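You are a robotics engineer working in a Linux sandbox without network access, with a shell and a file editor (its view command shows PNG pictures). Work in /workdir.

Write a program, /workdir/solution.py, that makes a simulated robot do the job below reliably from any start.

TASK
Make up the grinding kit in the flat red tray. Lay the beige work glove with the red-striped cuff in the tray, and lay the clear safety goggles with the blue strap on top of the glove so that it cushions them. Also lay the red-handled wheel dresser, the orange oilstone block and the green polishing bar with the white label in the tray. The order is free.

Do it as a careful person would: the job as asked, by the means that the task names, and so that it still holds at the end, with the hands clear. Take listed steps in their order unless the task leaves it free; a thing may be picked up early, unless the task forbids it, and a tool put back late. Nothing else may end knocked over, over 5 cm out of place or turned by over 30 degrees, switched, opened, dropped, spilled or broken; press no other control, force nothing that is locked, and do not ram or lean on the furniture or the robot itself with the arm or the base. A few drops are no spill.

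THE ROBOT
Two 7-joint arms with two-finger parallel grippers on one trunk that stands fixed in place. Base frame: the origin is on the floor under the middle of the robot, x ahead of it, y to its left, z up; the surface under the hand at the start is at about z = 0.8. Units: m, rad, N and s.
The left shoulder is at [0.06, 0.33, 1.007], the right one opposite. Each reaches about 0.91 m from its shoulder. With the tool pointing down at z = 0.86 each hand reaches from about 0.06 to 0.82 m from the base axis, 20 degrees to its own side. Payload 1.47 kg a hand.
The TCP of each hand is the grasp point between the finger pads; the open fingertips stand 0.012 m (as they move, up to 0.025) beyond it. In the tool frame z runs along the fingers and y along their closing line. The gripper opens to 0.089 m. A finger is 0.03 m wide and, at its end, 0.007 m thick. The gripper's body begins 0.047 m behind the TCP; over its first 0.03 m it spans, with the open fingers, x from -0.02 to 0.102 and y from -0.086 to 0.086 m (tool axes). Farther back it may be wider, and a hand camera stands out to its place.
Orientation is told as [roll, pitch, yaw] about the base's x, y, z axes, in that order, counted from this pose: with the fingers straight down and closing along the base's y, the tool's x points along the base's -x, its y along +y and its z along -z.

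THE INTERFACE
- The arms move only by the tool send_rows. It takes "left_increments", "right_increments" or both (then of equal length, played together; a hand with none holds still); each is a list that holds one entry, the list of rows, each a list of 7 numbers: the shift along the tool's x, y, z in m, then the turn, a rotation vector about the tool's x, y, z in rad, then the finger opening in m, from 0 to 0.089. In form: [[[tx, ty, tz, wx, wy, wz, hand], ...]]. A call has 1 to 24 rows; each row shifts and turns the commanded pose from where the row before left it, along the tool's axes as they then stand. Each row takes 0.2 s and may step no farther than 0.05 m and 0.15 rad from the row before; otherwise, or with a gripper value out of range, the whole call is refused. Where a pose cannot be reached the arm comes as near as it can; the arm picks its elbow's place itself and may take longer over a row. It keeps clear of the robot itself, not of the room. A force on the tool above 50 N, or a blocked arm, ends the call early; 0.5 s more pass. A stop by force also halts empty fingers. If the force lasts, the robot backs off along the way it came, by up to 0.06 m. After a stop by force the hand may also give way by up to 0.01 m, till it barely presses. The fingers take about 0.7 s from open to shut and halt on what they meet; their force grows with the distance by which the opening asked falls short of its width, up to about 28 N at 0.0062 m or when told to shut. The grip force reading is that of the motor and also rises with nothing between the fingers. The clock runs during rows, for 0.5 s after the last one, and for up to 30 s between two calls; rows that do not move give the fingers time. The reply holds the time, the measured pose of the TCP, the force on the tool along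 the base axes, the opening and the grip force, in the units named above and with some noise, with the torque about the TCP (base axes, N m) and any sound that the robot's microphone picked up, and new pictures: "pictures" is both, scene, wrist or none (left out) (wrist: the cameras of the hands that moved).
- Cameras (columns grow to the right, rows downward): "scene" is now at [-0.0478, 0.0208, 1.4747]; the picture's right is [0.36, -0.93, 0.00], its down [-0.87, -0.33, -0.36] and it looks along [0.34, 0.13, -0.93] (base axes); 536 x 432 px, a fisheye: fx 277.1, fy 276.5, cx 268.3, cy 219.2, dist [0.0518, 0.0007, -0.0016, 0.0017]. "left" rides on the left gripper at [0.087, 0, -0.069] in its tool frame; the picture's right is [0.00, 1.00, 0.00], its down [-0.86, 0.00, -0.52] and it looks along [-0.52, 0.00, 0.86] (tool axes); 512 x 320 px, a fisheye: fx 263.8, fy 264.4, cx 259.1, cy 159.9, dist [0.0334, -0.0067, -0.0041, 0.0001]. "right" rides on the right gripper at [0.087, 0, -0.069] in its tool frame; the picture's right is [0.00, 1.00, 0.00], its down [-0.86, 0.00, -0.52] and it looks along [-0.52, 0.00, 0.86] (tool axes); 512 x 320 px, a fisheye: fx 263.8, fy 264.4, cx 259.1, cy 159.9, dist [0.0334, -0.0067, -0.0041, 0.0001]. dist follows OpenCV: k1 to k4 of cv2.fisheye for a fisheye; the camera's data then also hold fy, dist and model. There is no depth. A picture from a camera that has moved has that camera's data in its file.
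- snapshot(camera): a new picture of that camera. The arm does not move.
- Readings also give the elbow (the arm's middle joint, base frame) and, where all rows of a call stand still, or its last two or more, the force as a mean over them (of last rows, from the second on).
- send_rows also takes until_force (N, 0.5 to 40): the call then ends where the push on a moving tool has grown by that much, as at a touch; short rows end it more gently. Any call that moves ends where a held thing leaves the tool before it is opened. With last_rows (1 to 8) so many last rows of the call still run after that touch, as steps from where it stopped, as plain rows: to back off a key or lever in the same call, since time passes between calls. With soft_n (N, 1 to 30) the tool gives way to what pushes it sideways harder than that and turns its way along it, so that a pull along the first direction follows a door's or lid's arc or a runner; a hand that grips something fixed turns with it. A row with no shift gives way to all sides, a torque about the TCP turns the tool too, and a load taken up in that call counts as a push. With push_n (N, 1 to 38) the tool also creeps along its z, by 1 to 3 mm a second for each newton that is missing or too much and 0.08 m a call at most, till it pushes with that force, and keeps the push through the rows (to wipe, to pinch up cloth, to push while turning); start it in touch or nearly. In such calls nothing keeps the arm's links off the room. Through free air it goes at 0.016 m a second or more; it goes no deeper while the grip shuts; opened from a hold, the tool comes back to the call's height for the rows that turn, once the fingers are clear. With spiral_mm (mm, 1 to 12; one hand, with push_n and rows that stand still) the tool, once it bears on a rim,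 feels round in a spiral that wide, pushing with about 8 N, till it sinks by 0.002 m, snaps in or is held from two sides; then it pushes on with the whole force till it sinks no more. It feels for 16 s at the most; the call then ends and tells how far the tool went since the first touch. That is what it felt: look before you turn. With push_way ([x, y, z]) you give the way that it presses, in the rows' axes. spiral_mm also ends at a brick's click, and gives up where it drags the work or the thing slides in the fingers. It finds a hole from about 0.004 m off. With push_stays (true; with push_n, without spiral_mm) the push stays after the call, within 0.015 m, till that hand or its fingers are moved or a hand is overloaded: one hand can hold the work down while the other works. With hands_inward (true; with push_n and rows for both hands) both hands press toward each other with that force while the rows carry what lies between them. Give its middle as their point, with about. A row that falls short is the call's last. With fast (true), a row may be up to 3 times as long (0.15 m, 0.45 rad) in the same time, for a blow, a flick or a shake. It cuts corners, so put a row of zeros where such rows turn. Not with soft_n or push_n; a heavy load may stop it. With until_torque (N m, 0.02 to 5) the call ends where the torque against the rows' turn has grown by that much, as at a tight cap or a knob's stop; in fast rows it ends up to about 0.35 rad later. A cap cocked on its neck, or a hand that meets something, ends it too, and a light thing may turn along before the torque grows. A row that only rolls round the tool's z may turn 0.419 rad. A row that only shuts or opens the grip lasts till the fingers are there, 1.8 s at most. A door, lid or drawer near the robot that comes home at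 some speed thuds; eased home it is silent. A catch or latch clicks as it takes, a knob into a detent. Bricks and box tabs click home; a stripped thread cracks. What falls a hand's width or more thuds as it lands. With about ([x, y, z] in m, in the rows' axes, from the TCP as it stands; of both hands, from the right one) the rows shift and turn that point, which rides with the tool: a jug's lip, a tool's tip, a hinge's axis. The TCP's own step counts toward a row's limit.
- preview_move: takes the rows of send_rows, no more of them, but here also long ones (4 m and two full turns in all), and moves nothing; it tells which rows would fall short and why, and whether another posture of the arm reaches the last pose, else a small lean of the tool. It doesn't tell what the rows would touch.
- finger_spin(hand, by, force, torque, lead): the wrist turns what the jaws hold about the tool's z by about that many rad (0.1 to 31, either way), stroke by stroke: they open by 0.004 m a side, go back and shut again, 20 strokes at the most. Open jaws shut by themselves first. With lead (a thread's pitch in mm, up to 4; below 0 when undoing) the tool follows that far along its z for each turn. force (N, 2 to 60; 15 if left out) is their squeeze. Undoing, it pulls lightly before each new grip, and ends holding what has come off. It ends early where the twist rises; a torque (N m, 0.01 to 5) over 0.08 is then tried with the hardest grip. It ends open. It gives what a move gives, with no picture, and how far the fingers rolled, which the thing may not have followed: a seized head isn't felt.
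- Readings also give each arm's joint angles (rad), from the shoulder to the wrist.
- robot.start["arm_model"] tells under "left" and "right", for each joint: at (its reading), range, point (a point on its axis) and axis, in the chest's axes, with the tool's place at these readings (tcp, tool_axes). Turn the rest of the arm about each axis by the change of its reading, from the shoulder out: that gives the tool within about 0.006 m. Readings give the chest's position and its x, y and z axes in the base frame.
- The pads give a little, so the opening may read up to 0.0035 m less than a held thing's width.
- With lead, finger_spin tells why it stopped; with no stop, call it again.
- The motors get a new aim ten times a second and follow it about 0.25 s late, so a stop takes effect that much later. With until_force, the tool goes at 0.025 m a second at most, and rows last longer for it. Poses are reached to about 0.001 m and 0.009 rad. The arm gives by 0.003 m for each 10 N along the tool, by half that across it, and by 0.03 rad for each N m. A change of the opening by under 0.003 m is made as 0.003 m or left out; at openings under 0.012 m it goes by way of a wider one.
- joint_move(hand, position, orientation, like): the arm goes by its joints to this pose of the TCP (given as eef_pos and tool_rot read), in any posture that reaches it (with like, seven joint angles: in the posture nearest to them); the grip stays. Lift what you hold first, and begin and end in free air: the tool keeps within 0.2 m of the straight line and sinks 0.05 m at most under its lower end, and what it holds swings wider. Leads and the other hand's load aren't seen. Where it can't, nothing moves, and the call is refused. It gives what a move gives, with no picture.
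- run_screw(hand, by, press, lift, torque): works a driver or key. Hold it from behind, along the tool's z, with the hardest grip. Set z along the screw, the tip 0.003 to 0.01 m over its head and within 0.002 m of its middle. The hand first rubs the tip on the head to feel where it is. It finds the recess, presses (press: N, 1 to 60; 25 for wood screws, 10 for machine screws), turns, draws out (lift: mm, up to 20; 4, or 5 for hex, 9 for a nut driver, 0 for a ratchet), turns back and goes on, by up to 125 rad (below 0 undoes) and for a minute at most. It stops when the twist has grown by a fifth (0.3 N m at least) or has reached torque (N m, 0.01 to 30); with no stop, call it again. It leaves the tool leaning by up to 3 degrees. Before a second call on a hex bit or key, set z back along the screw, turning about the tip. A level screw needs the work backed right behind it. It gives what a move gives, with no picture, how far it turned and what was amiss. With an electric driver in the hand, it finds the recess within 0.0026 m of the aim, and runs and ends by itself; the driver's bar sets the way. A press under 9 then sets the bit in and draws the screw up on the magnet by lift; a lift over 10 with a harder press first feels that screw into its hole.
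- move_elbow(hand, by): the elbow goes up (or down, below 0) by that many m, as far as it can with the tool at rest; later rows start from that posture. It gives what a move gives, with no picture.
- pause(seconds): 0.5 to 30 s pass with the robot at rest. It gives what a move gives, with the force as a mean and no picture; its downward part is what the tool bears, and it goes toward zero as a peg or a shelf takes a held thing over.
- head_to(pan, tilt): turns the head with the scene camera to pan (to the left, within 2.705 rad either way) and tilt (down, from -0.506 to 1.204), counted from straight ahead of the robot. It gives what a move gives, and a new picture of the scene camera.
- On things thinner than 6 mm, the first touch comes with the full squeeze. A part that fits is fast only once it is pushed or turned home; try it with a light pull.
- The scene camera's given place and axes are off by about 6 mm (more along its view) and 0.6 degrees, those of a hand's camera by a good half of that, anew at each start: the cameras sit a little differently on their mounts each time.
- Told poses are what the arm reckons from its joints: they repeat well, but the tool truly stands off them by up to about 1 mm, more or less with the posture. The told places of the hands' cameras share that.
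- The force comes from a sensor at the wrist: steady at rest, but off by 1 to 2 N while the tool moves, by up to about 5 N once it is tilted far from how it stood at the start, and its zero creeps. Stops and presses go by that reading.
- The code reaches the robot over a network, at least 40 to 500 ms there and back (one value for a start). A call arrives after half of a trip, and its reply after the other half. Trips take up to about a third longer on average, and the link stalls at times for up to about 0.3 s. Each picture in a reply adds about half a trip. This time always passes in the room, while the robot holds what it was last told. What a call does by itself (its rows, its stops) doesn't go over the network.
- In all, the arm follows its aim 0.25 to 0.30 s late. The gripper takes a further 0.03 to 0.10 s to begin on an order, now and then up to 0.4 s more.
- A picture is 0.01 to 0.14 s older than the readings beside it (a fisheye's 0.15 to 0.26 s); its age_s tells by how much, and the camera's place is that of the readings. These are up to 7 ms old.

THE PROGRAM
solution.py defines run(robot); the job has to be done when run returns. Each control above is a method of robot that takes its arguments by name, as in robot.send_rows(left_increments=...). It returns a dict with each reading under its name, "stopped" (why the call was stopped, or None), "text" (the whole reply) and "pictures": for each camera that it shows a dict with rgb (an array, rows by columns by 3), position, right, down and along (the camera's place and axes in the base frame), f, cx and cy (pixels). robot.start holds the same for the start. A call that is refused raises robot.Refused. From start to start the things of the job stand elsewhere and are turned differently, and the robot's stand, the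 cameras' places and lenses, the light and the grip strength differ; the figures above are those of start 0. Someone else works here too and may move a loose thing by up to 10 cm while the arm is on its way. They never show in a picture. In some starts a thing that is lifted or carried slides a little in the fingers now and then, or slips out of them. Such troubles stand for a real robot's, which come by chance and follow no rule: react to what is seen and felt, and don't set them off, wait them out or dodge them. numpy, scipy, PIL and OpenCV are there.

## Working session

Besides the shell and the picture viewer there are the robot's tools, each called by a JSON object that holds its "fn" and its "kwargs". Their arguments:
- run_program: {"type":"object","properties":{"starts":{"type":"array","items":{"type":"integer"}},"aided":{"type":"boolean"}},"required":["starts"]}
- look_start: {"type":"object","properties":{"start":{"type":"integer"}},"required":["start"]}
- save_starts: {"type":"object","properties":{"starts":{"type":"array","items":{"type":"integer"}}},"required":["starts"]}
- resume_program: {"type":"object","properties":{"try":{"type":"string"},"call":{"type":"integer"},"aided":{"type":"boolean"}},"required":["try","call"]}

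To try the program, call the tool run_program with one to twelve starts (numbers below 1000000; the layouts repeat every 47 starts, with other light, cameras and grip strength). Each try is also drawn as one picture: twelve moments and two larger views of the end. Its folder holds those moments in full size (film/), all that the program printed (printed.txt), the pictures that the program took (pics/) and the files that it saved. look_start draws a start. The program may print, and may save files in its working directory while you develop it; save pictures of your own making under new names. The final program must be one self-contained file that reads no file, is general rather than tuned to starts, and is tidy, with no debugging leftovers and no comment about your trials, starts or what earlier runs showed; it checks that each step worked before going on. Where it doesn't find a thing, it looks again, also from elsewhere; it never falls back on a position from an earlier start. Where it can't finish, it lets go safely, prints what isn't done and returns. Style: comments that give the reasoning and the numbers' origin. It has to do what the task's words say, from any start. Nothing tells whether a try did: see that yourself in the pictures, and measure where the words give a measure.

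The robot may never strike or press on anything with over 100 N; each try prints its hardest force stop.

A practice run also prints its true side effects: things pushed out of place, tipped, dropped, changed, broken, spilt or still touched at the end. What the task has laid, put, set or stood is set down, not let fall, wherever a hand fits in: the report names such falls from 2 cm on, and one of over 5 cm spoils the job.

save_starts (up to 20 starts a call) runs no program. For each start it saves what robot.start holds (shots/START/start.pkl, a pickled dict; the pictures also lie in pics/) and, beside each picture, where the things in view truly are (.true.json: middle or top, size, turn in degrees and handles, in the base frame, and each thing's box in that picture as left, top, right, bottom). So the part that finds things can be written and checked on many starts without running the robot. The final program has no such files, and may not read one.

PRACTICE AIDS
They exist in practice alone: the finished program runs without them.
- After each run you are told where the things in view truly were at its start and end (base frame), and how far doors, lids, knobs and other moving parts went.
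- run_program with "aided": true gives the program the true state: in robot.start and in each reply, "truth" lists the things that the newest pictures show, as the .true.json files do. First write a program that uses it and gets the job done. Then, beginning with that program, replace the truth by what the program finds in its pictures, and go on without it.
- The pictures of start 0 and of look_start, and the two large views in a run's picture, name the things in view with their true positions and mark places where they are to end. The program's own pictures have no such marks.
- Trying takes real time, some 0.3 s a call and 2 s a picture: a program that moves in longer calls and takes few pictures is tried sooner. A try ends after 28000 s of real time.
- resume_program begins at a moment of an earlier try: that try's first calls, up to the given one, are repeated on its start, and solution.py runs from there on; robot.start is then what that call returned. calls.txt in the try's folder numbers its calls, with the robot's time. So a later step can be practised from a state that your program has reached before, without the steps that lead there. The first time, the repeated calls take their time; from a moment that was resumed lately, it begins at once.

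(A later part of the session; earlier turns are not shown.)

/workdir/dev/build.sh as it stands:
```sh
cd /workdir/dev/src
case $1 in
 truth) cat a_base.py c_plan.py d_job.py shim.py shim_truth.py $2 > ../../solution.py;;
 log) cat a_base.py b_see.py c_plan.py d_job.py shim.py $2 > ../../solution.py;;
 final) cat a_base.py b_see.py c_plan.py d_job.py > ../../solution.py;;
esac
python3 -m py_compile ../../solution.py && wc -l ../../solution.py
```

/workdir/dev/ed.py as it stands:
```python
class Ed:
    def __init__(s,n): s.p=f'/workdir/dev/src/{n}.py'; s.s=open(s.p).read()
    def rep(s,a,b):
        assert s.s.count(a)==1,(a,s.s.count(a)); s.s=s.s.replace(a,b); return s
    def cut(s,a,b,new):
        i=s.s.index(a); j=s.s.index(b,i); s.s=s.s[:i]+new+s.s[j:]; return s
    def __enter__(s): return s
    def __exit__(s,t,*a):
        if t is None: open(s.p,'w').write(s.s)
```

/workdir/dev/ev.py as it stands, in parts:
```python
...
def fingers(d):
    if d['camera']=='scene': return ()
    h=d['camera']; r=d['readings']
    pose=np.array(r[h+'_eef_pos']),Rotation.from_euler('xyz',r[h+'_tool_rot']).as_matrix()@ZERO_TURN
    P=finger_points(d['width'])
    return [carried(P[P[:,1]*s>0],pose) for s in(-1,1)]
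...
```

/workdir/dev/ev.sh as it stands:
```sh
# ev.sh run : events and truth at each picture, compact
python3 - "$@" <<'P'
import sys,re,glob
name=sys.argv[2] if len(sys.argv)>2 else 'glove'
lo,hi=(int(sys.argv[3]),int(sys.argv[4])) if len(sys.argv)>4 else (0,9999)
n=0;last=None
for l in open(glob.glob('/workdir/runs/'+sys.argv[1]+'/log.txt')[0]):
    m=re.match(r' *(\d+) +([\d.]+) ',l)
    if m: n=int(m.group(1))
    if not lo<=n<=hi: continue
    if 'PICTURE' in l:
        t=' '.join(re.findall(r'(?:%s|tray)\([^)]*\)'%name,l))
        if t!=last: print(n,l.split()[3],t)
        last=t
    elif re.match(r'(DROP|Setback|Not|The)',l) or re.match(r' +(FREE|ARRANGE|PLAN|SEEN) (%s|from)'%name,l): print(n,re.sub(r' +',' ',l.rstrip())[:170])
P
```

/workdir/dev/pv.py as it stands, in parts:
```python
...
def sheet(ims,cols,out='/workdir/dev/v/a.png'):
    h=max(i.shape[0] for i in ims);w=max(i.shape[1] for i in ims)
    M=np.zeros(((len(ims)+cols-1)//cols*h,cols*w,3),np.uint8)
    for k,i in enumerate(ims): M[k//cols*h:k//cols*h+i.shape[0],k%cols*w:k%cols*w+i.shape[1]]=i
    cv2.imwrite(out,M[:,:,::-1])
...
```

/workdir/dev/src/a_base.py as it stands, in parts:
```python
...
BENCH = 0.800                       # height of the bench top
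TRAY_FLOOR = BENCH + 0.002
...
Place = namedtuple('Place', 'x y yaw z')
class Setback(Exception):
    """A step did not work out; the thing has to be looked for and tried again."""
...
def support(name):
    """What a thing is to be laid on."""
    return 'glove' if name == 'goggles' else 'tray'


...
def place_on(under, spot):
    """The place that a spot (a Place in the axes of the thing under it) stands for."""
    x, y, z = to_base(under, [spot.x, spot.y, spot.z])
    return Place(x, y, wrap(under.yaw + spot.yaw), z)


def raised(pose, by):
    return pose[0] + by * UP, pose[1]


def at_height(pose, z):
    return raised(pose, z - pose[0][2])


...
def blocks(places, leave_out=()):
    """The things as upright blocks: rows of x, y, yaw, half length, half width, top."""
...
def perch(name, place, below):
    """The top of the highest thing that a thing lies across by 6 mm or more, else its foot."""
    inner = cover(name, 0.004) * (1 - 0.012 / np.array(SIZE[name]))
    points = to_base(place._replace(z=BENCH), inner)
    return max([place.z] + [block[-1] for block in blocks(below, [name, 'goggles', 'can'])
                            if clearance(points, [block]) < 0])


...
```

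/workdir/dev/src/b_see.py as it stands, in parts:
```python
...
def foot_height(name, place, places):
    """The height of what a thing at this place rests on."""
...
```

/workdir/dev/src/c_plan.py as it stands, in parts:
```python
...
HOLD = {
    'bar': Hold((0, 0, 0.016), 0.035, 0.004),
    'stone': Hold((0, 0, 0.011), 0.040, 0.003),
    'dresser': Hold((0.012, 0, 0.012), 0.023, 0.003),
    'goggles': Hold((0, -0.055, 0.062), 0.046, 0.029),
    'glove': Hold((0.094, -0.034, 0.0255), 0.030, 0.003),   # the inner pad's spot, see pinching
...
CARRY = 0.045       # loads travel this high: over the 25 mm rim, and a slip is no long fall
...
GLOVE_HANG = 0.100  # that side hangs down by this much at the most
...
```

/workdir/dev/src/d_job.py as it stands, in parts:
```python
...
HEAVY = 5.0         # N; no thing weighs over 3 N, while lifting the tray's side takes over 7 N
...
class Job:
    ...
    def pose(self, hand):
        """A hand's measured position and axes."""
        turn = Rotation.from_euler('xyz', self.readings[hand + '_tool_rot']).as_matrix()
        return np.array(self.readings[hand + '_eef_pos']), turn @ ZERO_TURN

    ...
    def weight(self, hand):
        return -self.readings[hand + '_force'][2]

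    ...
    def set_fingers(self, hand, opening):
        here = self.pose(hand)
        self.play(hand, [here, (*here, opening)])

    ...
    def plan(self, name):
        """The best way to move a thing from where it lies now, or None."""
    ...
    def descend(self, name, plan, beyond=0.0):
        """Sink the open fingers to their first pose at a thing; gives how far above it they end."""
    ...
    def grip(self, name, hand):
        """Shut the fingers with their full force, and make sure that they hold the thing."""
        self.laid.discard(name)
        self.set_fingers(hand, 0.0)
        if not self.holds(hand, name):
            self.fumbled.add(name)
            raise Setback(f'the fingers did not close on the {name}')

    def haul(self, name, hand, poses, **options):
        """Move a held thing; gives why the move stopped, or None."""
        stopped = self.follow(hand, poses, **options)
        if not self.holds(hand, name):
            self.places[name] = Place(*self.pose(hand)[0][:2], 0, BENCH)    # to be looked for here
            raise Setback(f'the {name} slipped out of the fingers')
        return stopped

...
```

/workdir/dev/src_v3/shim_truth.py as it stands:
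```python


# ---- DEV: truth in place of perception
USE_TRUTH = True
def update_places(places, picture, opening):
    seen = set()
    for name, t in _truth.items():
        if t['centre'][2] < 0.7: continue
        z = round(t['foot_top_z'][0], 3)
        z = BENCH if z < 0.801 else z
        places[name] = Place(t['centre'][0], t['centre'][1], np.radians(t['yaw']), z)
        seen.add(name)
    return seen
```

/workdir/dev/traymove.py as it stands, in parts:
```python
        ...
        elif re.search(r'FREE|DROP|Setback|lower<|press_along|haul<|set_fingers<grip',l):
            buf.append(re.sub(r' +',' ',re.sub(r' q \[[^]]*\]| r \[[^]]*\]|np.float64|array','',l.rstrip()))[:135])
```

```bash
cd /workdir; for s in 165 166 172; do echo == $s; bash dev/ev.sh 047_start$s glove 30 400 | grep -v "PLAN\|SEEN" | sed -E 's/np.float64|array//g' | cut -c1-130 | awk '!seen[substr($0,5)]++' | head -16; done; python3 - <<'EOF'
import glob,pickle,numpy as np,sys
sys.path.insert(0,'dev'); from pv import sheet
def load(d):
    G={}; exec(''.join(open(f'/workdir/dev/{d}/{n}.py').read() for n in ('a_base','b_see','c_plan','d_job')),G); return G
ims=[]
for s in (165,166,172):
    fs=sorted(glob.glob(f'runs/047_start{s}/view_*.pkl')); v=pickle.load(open([f for f in fs if 'scene' not in f][-1],'rb')); ims.append(v['picture']['rgb'])
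    v0=pickle.load(open([f for f in fs if int(f.split('view_')[1][:3])>28][0],'rb'))
    for d in ('src_v3','src'):
        G=load(d); P={k:G['Place'](*p) for k,p in v['places'].items()}; area=G['spanned']({k:G['Place'](*p) for k,p in v0['places'].items()})
        p=G['plan_freeing']('glove',P,area,False,np.zeros(2),[]); print(s,d,np.round(P['glove'],3),p and (round(p.cost,1),np.round(p.spot,3)))
sheet(ims,3)
EOF
```

```text
== 165
31 left glove(0.566 0.494 -99 z0.800-0.826 t0) tray(0.730 -0.050 -88 z0.800-0.825 t0)
41 DROP [0.58 0.16 0.98] ([0.629, 0.099], 139.0, 10, 0.861)
41 Setback: .
49 right glove(0.629 0.099 139 z0.799-0.861 t10) tray(0.730 -0.050 -88 z0.800-0.825 t0)
57  FREE glove [0.629 0.1 2.467 0.832] ('left', (12.2), ([0.747, 0.006, 1.767, 0.802]), ([-0.045, -0.002, 0.05 ])) (1.4s)
61 scene glove(0.627 0.101 139 z0.802-0.865 t15) tray(0.730 -0.050 -88 z0.800-0.825 t0)
64 scene glove(0.636 0.095 138 z0.802-0.863 t14) tray(0.730 -0.050 -88 z0.800-0.825 t0)
67 scene glove(0.637 0.095 138 z0.802-0.863 t14) tray(0.730 -0.050 -88 z0.800-0.825 t0)
70 scene glove(0.650 0.086 137 z0.802-0.863 t14) tray(0.740 -0.060 -89 z0.800-0.825 t0)
90  FREE glove [0.649 0.085 2.425 0.832] None (0.2s)
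90 Setback: there is no way to grip or to slide the glove
106  FREE glove [0.649 0.086 2.425 0.832] None (0.2s)
106 Setback: there is no way to grip or to slide the glove
122  FREE glove [0.649 0.086 2.424 0.832] None (0.2s)
138 Not done: glove, bar, stone, dresser, goggles
== 166
31 left glove(0.493 0.443 96 z0.800-0.826 t0) tray(0.757 0.039 -104 z0.800-0.825 t0)
41 DROP [0.7 0.32 0.98] ([0.713, 0.247], 94.0, 1, 0.855)
41 Setback: .
45 left glove(0.713 0.247 94 z0.798-0.855 t1) tray(0.757 0.039 -104 z0.800-0.825 t0)
54  FREE glove [0.724 0.239 1.7 0.832] ('left', (12.6), ([0.747, 0.06 , 1.35 , 0.802]), ([-0.084, -0.004, 0.05 ])) (2.9s)
58 scene glove(0.714 0.236 97 z0.800-0.882 t21) tray(0.757 0.039 -104 z0.800-0.825 t0)
61 scene glove(0.716 0.216 93 z0.798-0.878 t20) tray(0.758 0.032 -104 z0.800-0.825 t0)
64 scene glove(0.716 0.186 90 z0.797-0.878 t20) tray(0.755 0.004 -105 z0.800-0.825 t0)
68 left glove(0.717 0.186 90 z0.800-0.872 t16) tray(0.755 0.004 -105 z0.800-0.825 t0)
77  FREE glove [0.725 0.183 1.625 0.832] ('left', (17.1), ([0.591, 0.303, 0.925, 0.8 ]), ([ 0.061, -0.005, 0.047])) (3.0s)
81 scene glove(0.716 0.186 90 z0.800-0.871 t15) tray(0.755 0.004 -105 z0.800-0.825 t0)
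84 scene glove(0.708 0.192 93 z0.798-0.856 t3) tray(0.749 0.007 -104 z0.800-0.825 t0)
87 scene glove(0.697 0.202 98 z0.796-0.872 t13) tray(0.740 0.012 -102 z0.800-0.825 t0)
95 right glove(0.695 0.197 96 z0.799-0.861 t7) tray(0.740 0.012 -102 z0.800-0.825 t0)
103  FREE glove [0.702 0.192 1.72 0.832] ('left', (17.0), ([0.557, 0.299, 1.02 , 0.8 ]), ([0.05 , 0. , 0.045])) (4.2s)
107 scene glove(0.696 0.197 96 z0.799-0.861 t7) tray(0.740 0.012 -102 z0.800-0.825 t0)
== 172
32 left glove(0.444 0.262 94 z0.800-0.826 t0) tray(0.556 -0.150 -88 z0.800-0.825 t0)
39 DROP [0.53 0.09 0.98] ([0.53, 0.013], 97.0, 15, 0.855)
39 Setback: .
47 right glove(0.530 0.013 97 z0.798-0.855 t15) tray(0.556 -0.150 -88 z0.800-0.825 t0)
55  FREE glove [0.534 0.009 1.707 0.825] ('left', (6.7), ([ 0.55 , -0.11 , 1.707, 0.802]), ([-0.057, 0. , 0.047])) (3.4s)
62 scene glove(0.534 -0.015 97 z0.799-0.855 t15) tray(0.561 -0.177 -88 z0.800-0.825 t0)
77  FREE glove [ 0.537 -0.019 1.707 0.825] None (0.3s)
77 Setback: there is no way to grip or to slide the glove
86  FREE glove [ 0.537 -0.019 1.706 0.825] None (0.3s)
104  FREE glove [ 0.537 -0.019 1.706 0.825] None (0.4s)
104 Setback: there is no way to grip or to slide the glove
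104 Not done: glove, bar, stone, dresser, goggles
165 src_v3 [0.649 0.086 2.427 0.832] (np.float64(11.7), array([ 0.762, -0.013,  1.727,  0.802]))
165 src [0.649 0.086 2.427 0.832] (np.float64(12.1), array([ 0.762, -0.013,  1.727,  0.802]))
166 src_v3 [0.698 0.216 1.49  0.832] (np.float64(8.7), array([0.753, 0.045, 1.49 , 0.802]))
166 src [0.698 0.216 1.49  0.832] (np.float64(9.1), array([0.753, 0.045, 1.49 , 0.802]))
172 src_v3 [ 0.537 -0.019  1.707  0.825] (np.float64(6.8), array([ 0.553, -0.138,  1.707,  0.802]))
172 src [ 0.537 -0.019  1.707  0.825] (np.float64(6.9), array([ 0.553, -0.138,  1.707,  0.802]))
```

View /workdir/dev/v/a.png

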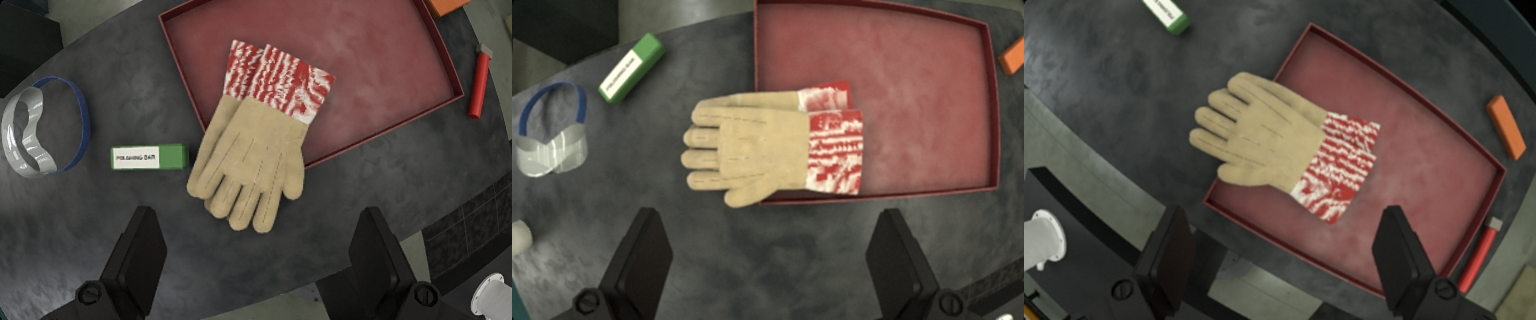

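```bash
cd /workdir/dev; rm -rf src_v4; cp -r src src_v4; python3 - <<'EOF'
from ed import Ed
with Ed('c_plan') as e:
    e.rep('''    glove, tray, obstacles = places['glove'], places['tray'], blocks(places, ['glove'])
    if glove.z > TRAY_FLOOR + 0.005:    # the pinch needs it flat
        return None
''','''    glove, tray, obstacles = places['glove'], places['tray'], blocks(places, ['glove'])
    if glove.z > TRAY_FLOOR + 0.005:
        # A hump is flattened first.  Where it only lies across something, the fingers
        # press its end down to the ground, so they need room there.
        if not perch('glove', glove._replace(z=0), places):
            return None
        end = place_on(glove, Place(*HOLD['glove'].middle[:2], 0, 0))
        glove = glove._replace(z=foot_height('glove', end, places))
''')
with Ed('d_job') as e:
    e.rep("clear = self.descend('glove', plan, beyond=0.008) + 0.003","clear = self.descend('glove', plan, beyond=glove.z - BENCH + 0.006) + 0.003")
EOF
cat > x23.py <<'EOF'

DROPS=0
EOF
bash build.sh log "../x17.py ../x23.py"
```

```text
1805 ../../solution.py
```

{"fn": "resume_program", "kwargs": {"try": "047_start172", "call": 41, "aided": true}}

```text
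start 172: the program crashed; ended at 188 s after 39 calls; force stops 0; side effects: work gloves is still touched; picture: runs/048_start172/film.png
truly, at the start (base frame, m): work gloves middle [0.444, 0.262, 0.813], turned 94.0 degrees; tray top [0.556, -0.15, 0.802], turned -88.0 degrees; safety goggles middle [0.818, 0.323, 0.837], turned 179.0 degrees; wheel dresser middle [0.565, -0.441, 0.812], turned 10.0 degrees; oilstone middle [0.788, -0.351, 0.81], turned 71.0 degrees; polishing bar middle [0.617, 0.262, 0.815], turned 75.0 degrees; red tray middle [0.556, -0.15, 0.812], turned -88.0 degrees
truly, at the end (base frame, m): work gloves middle [0.588, 0.053, 0.902], turned 127.0 degrees; tray top [0.561, -0.157, 0.802], turned -89.0 degrees; safety goggles middle [0.818, 0.323, 0.837], turned 179.0 degrees; wheel dresser middle [0.565, -0.441, 0.812], turned 10.0 degrees; oilstone middle [0.788, -0.351, 0.81], turned 71.0 degrees; polishing bar middle [0.617, 0.262, 0.815], turned 75.0 degrees; red tray middle [0.561, -0.157, 0.812], turned -89.0 degrees; spindle oil aerosol can middle [0.556, 0.67, 0.92], turned 60.0 degrees
Traceback (most recent call last):
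  File "solution.py", line 1761, in run
    with contextlib.redirect_stdout(buf): _run0(robot)
                                          ~~~~~^^^^^^^
  File "solution.py", line 1683, in run
    job.work()
    ~~~~~~~~^^
  File "solution.py", line 1800, in _work
    try: _work0(self)
         ~~~~~~^^^^^^
  File "solution.py", line 1671, in work
    self.attempt(self.put, due[0])
    ~~~~~~~~~~~~^^^^^^^^^^^^^^^^^^
  File "solution.py", line 1652, in attempt
    step(*arguments)
    ~~~~^^^^^^^^^^^^
  File "solution.py", line 1796, in _put
    return _put0(self,name)
  File "solution.py", line 1629, in put
    self.move_glove(plan)
    ~~~~~~~~~~~~~~~^^^^^^
  File "solution.py", line 1552, in move_glove
    self.carry('glove', hand, above, load, self.width(hand))
    ~~~~~~~~~~^^^^^^^^^^^^^^^^^^^^^^^^^^^^^^^^^^^^^^^^^^^^^^
  File "solution.py", line 1771, in _carry
    rng=self.__dict__.setdefault('rng',np.random.default_rng(int(abs(np.sum(self.robot.start['pictures']['scene']['rgb'].astype(int))))+SEED))
                                                                            ~~~~~~~~~~~~~~~~~~~~~~~~~~~~^^^^^^^^^
KeyError: 'scene'
```

{"fn": "resume_program", "kwargs": {"try": "047_start165", "call": 42, "aided": true}}

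```text
start 165: the program crashed; ended at 254 s after 73 calls; force stops 0; side effects: work gloves is still touched; work gloves was dropped, not set down; picture: runs/049_start165/film.png
truly, at the start (base frame, m): work gloves middle [0.566, 0.494, 0.813], turned -99.0 degrees; tray top [0.73, -0.05, 0.802], turned -88.0 degrees; safety goggles middle [0.812, 0.406, 0.837], turned 174.0 degrees; wheel dresser middle [0.604, -0.343, 0.812], turned -43.0 degrees; oilstone middle [0.766, -0.352, 0.81], turned -81.0 degrees; polishing bar middle [0.69, 0.243, 0.815], turned -111.0 degrees; red tray middle [0.73, -0.05, 0.812], turned -88.0 degrees
truly, at the end (base frame, m): work gloves middle [0.715, 0.126, 0.846], turned 121.0 degrees; tray top [0.749, -0.045, 0.802], turned -93.0 degrees; safety goggles middle [0.812, 0.406, 0.837], turned 174.0 degrees; wheel dresser middle [0.604, -0.343, 0.812], turned -43.0 degrees; oilstone middle [0.766, -0.352, 0.81], turned -81.0 degrees; polishing bar middle [0.71, 0.246, 0.815], turned -100.0 degrees; red tray middle [0.749, -0.045, 0.812], turned -93.0 degrees
Setback: the glove slipped out of the fingers
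Traceback (most recent call last):
  File "solution.py", line 1761, in run
    with contextlib.redirect_stdout(buf): _run0(robot)
                                          ~~~~~^^^^^^^
  File "solution.py", line 1683, in run
    job.work()
    ~~~~~~~~^^
  File "solution.py", line 1800, in _work
    try: _work0(self)
         ~~~~~~^^^^^^
  File "solution.py", line 1671, in work
    self.attempt(self.put, due[0])
    ~~~~~~~~~~~~^^^^^^^^^^^^^^^^^^
  File "solution.py", line 1652, in attempt
    step(*arguments)
    ~~~~^^^^^^^^^^^^
  File "solution.py", line 1796, in _put
    return _put0(self,name)
  File "solution.py", line 1629, in put
    self.move_glove(plan)
    ~~~~~~~~~~~~~~~^^^^^^
  File "solution.py", line 1552, in move_glove
    self.carry('glove', hand, above, load, self.width(hand))
    ~~~~~~~~~~^^^^^^^^^^^^^^^^^^^^^^^^^^^^^^^^^^^^^^^^^^^^^^
  File "solution.py", line 1771, in _carry
    rng=self.__dict__.setdefault('rng',np.random.default_rng(int(abs(np.sum(self.robot.start['pictures']['scene']['rgb'].astype(int))))+SEED))
                                                                            ~~~~~~~~~~~~~~~~~~~~~~~~~~~~^^^^^^^^^
KeyError: 'scene'
```

{"fn": "resume_program", "kwargs": {"try": "047_start166", "call": 42, "aided": true}}

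```text
start 166: the program crashed; ended at 209 s after 48 calls; force stops 0; side effects: work gloves is still touched; work gloves was dropped, not set down; picture: runs/050_start166/film.png
truly, at the start (base frame, m): work gloves middle [0.493, 0.443, 0.813], turned 96.0 degrees; tray top [0.757, 0.039, 0.802], turned -104.0 degrees; safety goggles middle [0.793, 0.575, 0.837], turned -95.0 degrees; wheel dresser middle [0.562, -0.334, 0.812], turned 175.0 degrees; oilstone middle [0.79, -0.307, 0.81], turned 114.0 degrees; polishing bar middle [0.845, 0.403, 0.815], turned -57.0 degrees; red tray middle [0.757, 0.039, 0.812], turned -104.0 degrees
truly, at the end (base frame, m): work gloves middle [0.771, 0.285, 0.903], turned 90.0 degrees; tray top [0.757, 0.039, 0.802], turned -104.0 degrees; safety goggles middle [0.793, 0.575, 0.837], turned -95.0 degrees; wheel dresser middle [0.562, -0.334, 0.812], turned 175.0 degrees; oilstone middle [0.79, -0.307, 0.81], turned 114.0 degrees; polishing bar middle [0.845, 0.403, 0.815], turned -57.0 degrees; red tray middle [0.757, 0.039, 0.812], turned -104.0 degrees
Traceback (most recent call last):
  File "solution.py", line 1761, in run
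    with contextlib.redirect_stdout(buf): _run0(robot)
                                          ~~~~~^^^^^^^
  File "solution.py", line 1683, in run
    job.work()
    ~~~~~~~~^^
  File "solution.py", line 1800, in _work
    try: _work0(self)
         ~~~~~~^^^^^^
  File "solution.py", line 1671, in work
    self.attempt(self.put, due[0])
    ~~~~~~~~~~~~^^^^^^^^^^^^^^^^^^
  File "solution.py", line 1652, in attempt
    step(*arguments)
    ~~~~^^^^^^^^^^^^
  File "solution.py", line 1796, in _put
    return _put0(self,name)
  File "solution.py", line 1629, in put
    self.move_glove(plan)
    ~~~~~~~~~~~~~~~^^^^^^
  File "solution.py", line 1552, in move_glove
    self.carry('glove', hand, above, load, self.width(hand))
    ~~~~~~~~~~^^^^^^^^^^^^^^^^^^^^^^^^^^^^^^^^^^^^^^^^^^^^^^
  File "solution.py", line 1771, in _carry
    rng=self.__dict__.setdefault('rng',np.random.default_rng(int(abs(np.sum(self.robot.start['pictures']['scene']['rgb'].astype(int))))+SEED))
                                                                            ~~~~~~~~~~~~~~~~~~~~~~~~~~~~^^^^^^^^^
KeyError: 'scene'
```

```bash
cd /workdir; f() { sed -E 's/ q \[[^]]*\]| r \[[^]]*\]|np.float64|array//g; s/ +/ /g' | cut -c1-135; }; for r in 049_start165 050_start166; do echo $r; awk '/PICTURE/{match($0,/glove\([^)]*\)/); g=substr($0,RSTART,RLENGTH); if(g!=last)print $1,g; last=g; next} /Setback|FREE|lower<|haul<|pinch_glove|press_along/' runs/$r/log.txt | f; done
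```

```text
049_start165
7 glove(0.629 0.099 139 z0.799-0.861 t10)
 41 182.9 l lower<descend<pinch_glove n16 u3.0 p [0.5392, 0.1546, 0.8654] F [-0.7, 0.6, -0.2] w 0.0887 STOP stopped in row 9 (left hand
 42 185.1 l reach<pinch_glove<move_glove n8 p [0.5592, 0.1704, 0.8694] F [-1.0, -0.1, 0.5] w 0.0887 
 43 188.3 l pinch_glove<move_glove<put n13 p8 p [0.5729, 0.1819, 0.8635] F [-0.2, 0.3, 3.7] w 0.0527 
 44 189.9 l set_fingers<grip<pinch_glove n1 p [0.5732, 0.1828, 0.8648] F [-1.7, 2.2, 5.7] w 0.0187 
 45 190.7 l haul<move_glove<put n10 p [0.5733, 0.1828, 0.8904] F [-0.1, 1.0, -0.5] w 0.0000 STOP stopped in row 3 (left hand): the held
Setback: the glove slipped out of the fingers
54 glove(0.658 0.116 119 z0.797-0.872 t15)
 69 247.1 l lower<descend<pinch_glove n16 u3.0 p [0.5727, 0.1857, 0.8459] F [-0.3, 0.6, -0.4] w 0.0887 STOP stopped in row 13 (left han
 70 249.3 l reach<pinch_glove<move_glove n8 p [0.5967, 0.1948, 0.8484] F [-0.4, 0.2, -0.1] w 0.0887 
 71 252.5 l pinch_glove<move_glove<put n13 p8 p [0.6109, 0.1984, 0.8499] F [-2.9, -0.9, 6.1] w 0.0540 
 72 253.3 l set_fingers<grip<pinch_glove n1 p [0.611, 0.1993, 0.8513] F [-4.8, 0.7, 8.7] w 0.0484 
 73 254.3 l haul<move_glove<put n10 p [0.6113, 0.2003, 0.8785] F [-0.3, 0.6, -1.4] w 0.0308 STOP stopped in row 3 (left hand): the held
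050_start166
7 glove(0.713 0.247 94 z0.798-0.855 t1)
 43 196.2 l lower<descend<pinch_glove n16 u3.0 p [0.6719, 0.3231, 0.8471] F [-0.9, -0.1, 1.8] w 0.0883 STOP stopped in row 13 (left han
 44 198.6 l reach<pinch_glove<move_glove n8 p [0.6982, 0.323, 0.8504] F [-0.4, 0.4, 0.6] w 0.0883 
 45 202.0 l pinch_glove<move_glove<put n13 p8 p [0.7151, 0.324, 0.8554] F [-2.9, 1.2, 9.9] w 0.0603 
 46 204.3 l pinch_glove<move_glove<put n6 p8 p [0.7185, 0.323, 0.8506] F [-0.5, -0.3, 0.5] w 0.0524 STOP stopped in row 6 (left hand): 
 47 206.2 l set_fingers<grip<pinch_glove n1 p [0.7191, 0.3238, 0.8539] F [-0.9, 0.6, 4.7] w 0.0377 
 48 209.0 l haul<move_glove<put n10 p [0.7187, 0.3238, 0.9957] F [-0.1, 0.2, -0.7] w 0.0377 
```

```bash
cd /workdir/dev; python3 - <<'EOF'
from ed import Ed
with Ed('d_job') as e:
    e.rep('''    def carry(self, name, hand, goal, load, gripped):''','''    def lift(self, name, hand, by):
        """Raise a gripped thing, and make sure that it comes up alone.

        A call also stops where the thing merely settles in the fingers.
        """
        goal = raised(self.pose(hand), by)
        del self.places[name]
        if all(self.haul(name, hand, [goal], step=0.013) for _ in range(3)):
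            raise Setback(f'the {name} does not come up')
        if self.weight(hand) - self.tare > HEAVY:
            self.fumbled.add(name)
            raise Setback(f'something came up with the {name}')
        self.fumbled.discard(name)

    def carry(self, name, hand, goal, load, gripped):''')
    e.cut('''        # A tool that lies across something gives a shallow grip.''','''        target = place_on(self.places[support(name)], plan.spot)''','''        self.lift(name, hand, lift)
''')
    e.rep("hand, place, tare = plan.hand, self.places[name], self.weight(plan.hand)","hand, place = plan.hand, self.places[name]")
    e.rep('''        lift = CARRY + 0.01 * (name == 'goggles')       # they pass over the tools and the glove
        self.lift(name, hand, lift)
''','''        height = CARRY + 0.01 * (name == 'goggles')     # they pass over the tools and the glove
        self.lift(name, hand, height)
''')
    e.rep("BENCH + lift + higher - target.z","BENCH + height + higher - target.z")
    e.rep('''        del self.places['glove']
        self.haul('glove', hand, [raised(self.pose(hand), GLOVE_HANG + CARRY)], step=0.015)
''','''        self.lift('glove', hand, GLOVE_HANG + CARRY)
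''')
    e.rep('''        self.laid.discard(name)
        self.set_fingers(hand, 0.0)
''','''        self.laid.discard(name)
        # What lies across something gives a shallow grip.  Unless it then comes up
        # cleanly, it is slid off before the next try.
        if self.places[name].z > foot_height(name, self.places[name], self.places) + 0.005:
            self.fumbled.add(name)
        self.set_fingers(hand, 0.0)
''')
    e.rep('''        above = at_height(pose, self.pose(hand)[0][2])
''','''        above, self.tare = at_height(pose, self.pose(hand)[0][2]), self.weight(hand)
''')
    e.rep('''        self.flipped = False ''','''        self.tare = 0.0         # the downward force that the hand read before it gripped
        self.flipped = False ''')
EOF
sed -i "s/np.sum(self.robot.start\['pictures'\]\['scene'\]\['rgb'\].astype(int))/np.sum(self.robot.start['pictures']['scene']['rgb'].astype(int)) if DROPS else 0/" x17.py; awk 'length>100{print FILENAME": "FNR": "$0}' src/[a-d]_*.py; bash build.sh log ../x17.py
```

```text
1812 ../../solution.py
```

{"fn": "run_program", "kwargs": {"starts": [164,165,166,167,170,171,172], "aided": true}}

```text
start 164: the program ran to its end; ended at 298 s after 121 calls; force stops 0; side effects: none; picture: runs/051_start164/film.png
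truly, at the start (base frame, m): work gloves middle [0.526, 0.403, 0.813], turned 113.0 degrees; tray top [0.562, -0.016, 0.802], turned -6.0 degrees; safety goggles middle [0.796, 0.465, 0.837], turned -149.0 degrees; wheel dresser middle [0.463, -0.321, 0.812], turned 85.0 degrees; oilstone middle [0.807, -0.322, 0.81], turned -92.0 degrees; polishing bar middle [0.864, 0.198, 0.815], turned 78.0 degrees; red tray middle [0.562, -0.016, 0.812], turned -6.0 degrees
truly, at the end (base frame, m): work gloves middle [0.523, 0.044, 0.816], turned -7.0 degrees; tray top [0.562, -0.016, 0.802], turned -6.0 degrees; safety goggles middle [0.796, 0.465, 0.837], turned -149.0 degrees; wheel dresser middle [0.463, -0.321, 0.812], turned 85.0 degrees; oilstone middle [0.807, -0.322, 0.81], turned -92.0 degrees; polishing bar middle [0.864, 0.198, 0.815], turned 78.0 degrees; red tray middle [0.562, -0.016, 0.812], turned -6.0 degrees
Glove: True True 4

start 165: the program ran to its end; ended at 320 s after 133 calls; force stops 0; side effects: work gloves was dropped, not set down; picture: runs/051_start165/film.png
truly, at the start (base frame, m): work gloves middle [0.566, 0.494, 0.813], turned -99.0 degrees; tray top [0.73, -0.05, 0.802], turned -88.0 degrees; safety goggles middle [0.812, 0.406, 0.837], turned 174.0 degrees; wheel dresser middle [0.604, -0.343, 0.812], turned -43.0 degrees; oilstone middle [0.766, -0.352, 0.81], turned -81.0 degrees; polishing bar middle [0.69, 0.243, 0.815], turned -111.0 degrees; red tray middle [0.73, -0.05, 0.812], turned -88.0 degrees
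truly, at the end (base frame, m): work gloves middle [0.773, 0.006, 0.816], turned 91.0 degrees; tray top [0.732, -0.053, 0.802], turned -88.0 degrees; safety goggles middle [0.812, 0.406, 0.837], turned 174.0 degrees; wheel dresser middle [0.604, -0.343, 0.812], turned -43.0 degrees; oilstone middle [0.766, -0.352, 0.81], turned -81.0 degrees; polishing bar middle [0.697, 0.247, 0.815], turned -107.0 degrees; red tray middle [0.732, -0.053, 0.812], turned -88.0 degrees
Glove: True True 4

start 166: the program ran to its end; ended at 412 s after 181 calls; force stops 0; side effects: none; picture: runs/051_start166/film.png
truly, at the start (base frame, m): work gloves middle [0.493, 0.443, 0.813], turned 96.0 degrees; tray top [0.757, 0.039, 0.802], turned -104.0 degrees; safety goggles middle [0.793, 0.575, 0.837], turned -95.0 degrees; wheel dresser middle [0.562, -0.334, 0.812], turned 175.0 degrees; oilstone middle [0.79, -0.307, 0.81], turned 114.0 degrees; polishing bar middle [0.845, 0.403, 0.815], turned -57.0 degrees; red tray middle [0.757, 0.039, 0.812], turned -104.0 degrees
truly, at the end (base frame, m): work gloves middle [0.819, 0.133, 0.867], turned 108.0 degrees; tray top [0.758, -0.003, 0.802], turned -104.0 degrees; safety goggles middle [0.793, 0.575, 0.837], turned -95.0 degrees; wheel dresser middle [0.562, -0.334, 0.812], turned 175.0 degrees; oilstone middle [0.79, -0.307, 0.81], turned 114.0 degrees; polishing bar middle [0.845, 0.403, 0.815], turned -57.0 degrees; red tray middle [0.758, -0.003, 0.812], turned -104.0 degrees
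Setback: the fingers did not close on the glove
Setback: cannot make out the glove from close by
Setback: cannot make out the glove from close by
Setback: cannot make out the glove from close by
Setback: there is no way to grip or to slide the glove
Glove: False False 28
Not done: glove, bar, stone, dresser, goggles

start 167: the program ran to its end; ended at 483 s after 212 calls; force stops 0; side effects: none; picture: runs/051_start167/film.png
truly, at the start (base frame, m): work gloves middle [0.536, 0.259, 0.813], turned -2.0 degrees; tray top [0.746, -0.15, 0.802], turned -88.0 degrees; safety goggles middle [0.6, 0.477, 0.837], turned 158.0 degrees; wheel dresser middle [0.519, -0.322, 0.812], turned -88.0 degrees; oilstone middle [0.727, -0.463, 0.81], turned 147.0 degrees; polishing bar middle [0.792, 0.206, 0.815], turned 95.0 degrees; red tray middle [0.746, -0.15, 0.812], turned -88.0 degrees
truly, at the end (base frame, m): work gloves middle [0.788, -0.113, 0.816], turned 92.0 degrees; tray top [0.747, -0.173, 0.802], turned -87.0 degrees; safety goggles middle [0.6, 0.477, 0.837], turned 158.0 degrees; wheel dresser middle [0.519, -0.322, 0.812], turned -88.0 degrees; oilstone middle [0.727, -0.463, 0.81], turned 147.0 degrees; polishing bar middle [0.792, 0.206, 0.815], turned 95.0 degrees; red tray middle [0.747, -0.173, 0.812], turned -87.0 degrees
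Setback: the fingers did not close on the glove
Glove: True True 7

start 170: the program ran to its end; ended at 349 s after 151 calls; force stops 0; side effects: none; picture: runs/051_start170/film.png
truly, at the start (base frame, m): work gloves middle [0.502, 0.295, 0.813], turned 172.0 degrees; tray top [0.527, -0.019, 0.802], turned 0.0 degrees; safety goggles middle [0.529, 0.577, 0.837], turned -83.0 degrees; wheel dresser middle [0.468, -0.295, 0.812], turned 103.0 degrees; oilstone middle [0.548, -0.345, 0.81], turned -85.0 degrees; polishing bar middle [0.776, 0.179, 0.815], turned -84.0 degrees; red tray middle [0.527, -0.019, 0.812], turned 0.0 degrees
truly, at the end (base frame, m): work gloves middle [0.571, -0.075, 0.816], turned 180.0 degrees; tray top [0.527, -0.022, 0.802], turned 1.0 degrees; safety goggles middle [0.529, 0.577, 0.837], turned -83.0 degrees; wheel dresser middle [0.468, -0.295, 0.812], turned 103.0 degrees; oilstone middle [0.548, -0.345, 0.81], turned -85.0 degrees; polishing bar middle [0.776, 0.179, 0.815], turned -84.0 degrees; red tray middle [0.527, -0.022, 0.812], turned 1.0 degrees
Setback: the fingers did not close on the glove
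Glove: True True 5

start 171: the program ran to its end; ended at 450 s after 182 calls; force stops 0; side effects: none; picture: runs/051_start171/film.png
truly, at the start (base frame, m): work gloves middle [0.511, 0.253, 0.813], turned 7.0 degrees; tray top [0.473, -0.072, 0.802], turned -90.0 degrees; safety goggles middle [0.542, 0.552, 0.837], turned 140.0 degrees; wheel dresser middle [0.403, -0.386, 0.812], turned 137.0 degrees; oilstone middle [0.669, -0.349, 0.81], turned 99.0 degrees; polishing bar middle [0.793, 0.383, 0.815], turned -74.0 degrees; red tray middle [0.473, -0.072, 0.812], turned -90.0 degrees
truly, at the end (base frame, m): work gloves middle [0.529, -0.024, 0.816], turned -90.0 degrees; tray top [0.473, -0.072, 0.802], turned -90.0 degrees; safety goggles middle [0.542, 0.552, 0.837], turned 140.0 degrees; wheel dresser middle [0.403, -0.386, 0.812], turned 137.0 degrees; oilstone middle [0.669, -0.349, 0.81], turned 99.0 degrees; polishing bar middle [0.793, 0.383, 0.815], turned -74.0 degrees; red tray middle [0.473, -0.072, 0.812], turned -90.0 degrees
Glove: True True 6

start 172: the program ran to its end; ended at 250 s after 102 calls; force stops 0; side effects: none; picture: runs/051_start172/film.png
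truly, at the start (base frame, m): work gloves middle [0.444, 0.262, 0.813], turned 94.0 degrees; tray top [0.556, -0.15, 0.802], turned -88.0 degrees; safety goggles middle [0.818, 0.323, 0.837], turned 179.0 degrees; wheel dresser middle [0.565, -0.441, 0.812], turned 10.0 degrees; oilstone middle [0.788, -0.351, 0.81], turned 71.0 degrees; polishing bar middle [0.617, 0.262, 0.815], turned 75.0 degrees; red tray middle [0.556, -0.15, 0.812], turned -88.0 degrees
truly, at the end (base frame, m): work gloves middle [0.607, -0.102, 0.816], turned 89.0 degrees; tray top [0.563, -0.158, 0.802], turned -89.0 degrees; safety goggles middle [0.818, 0.323, 0.837], turned 179.0 degrees; wheel dresser middle [0.565, -0.441, 0.812], turned 10.0 degrees; oilstone middle [0.788, -0.351, 0.81], turned 71.0 degrees; polishing bar middle [0.617, 0.262, 0.815], turned 75.0 degrees; red tray middle [0.563, -0.158, 0.812], turned -89.0 degrees
Glove: True True 3
```

```bash
cd /workdir && wc -l dev/src/*.py && cat dev/build.sh && ls runs | tail -20
```

```text
  376 dev/src/a_base.py
  294 dev/src/b_see.py
  431 dev/src/c_plan.py
  593 dev/src/d_job.py
   80 dev/src/shim.py
   13 dev/src/shim_truth.py
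 1787 total
cd /workdir/dev/src
case $1 in
 truth) cat a_base.py c_plan.py d_job.py shim.py shim_truth.py $2 > ../../solution.py;;
 log) cat a_base.py b_see.py c_plan.py d_job.py shim.py $2 > ../../solution.py;;
 final) cat a_base.py b_see.py c_plan.py d_job.py > ../../solution.py;;
esac
python3 -m py_compile ../../solution.py && wc -l ../../solution.py
047_start163
047_start164
047_start165
047_start166
047_start167
047_start168
047_start169
047_start170
047_start171
047_start172
048_start172
049_start165
050_start166
051_start164
051_start165
051_start166
051_start167
051_start170
051_start171
051_start172
```

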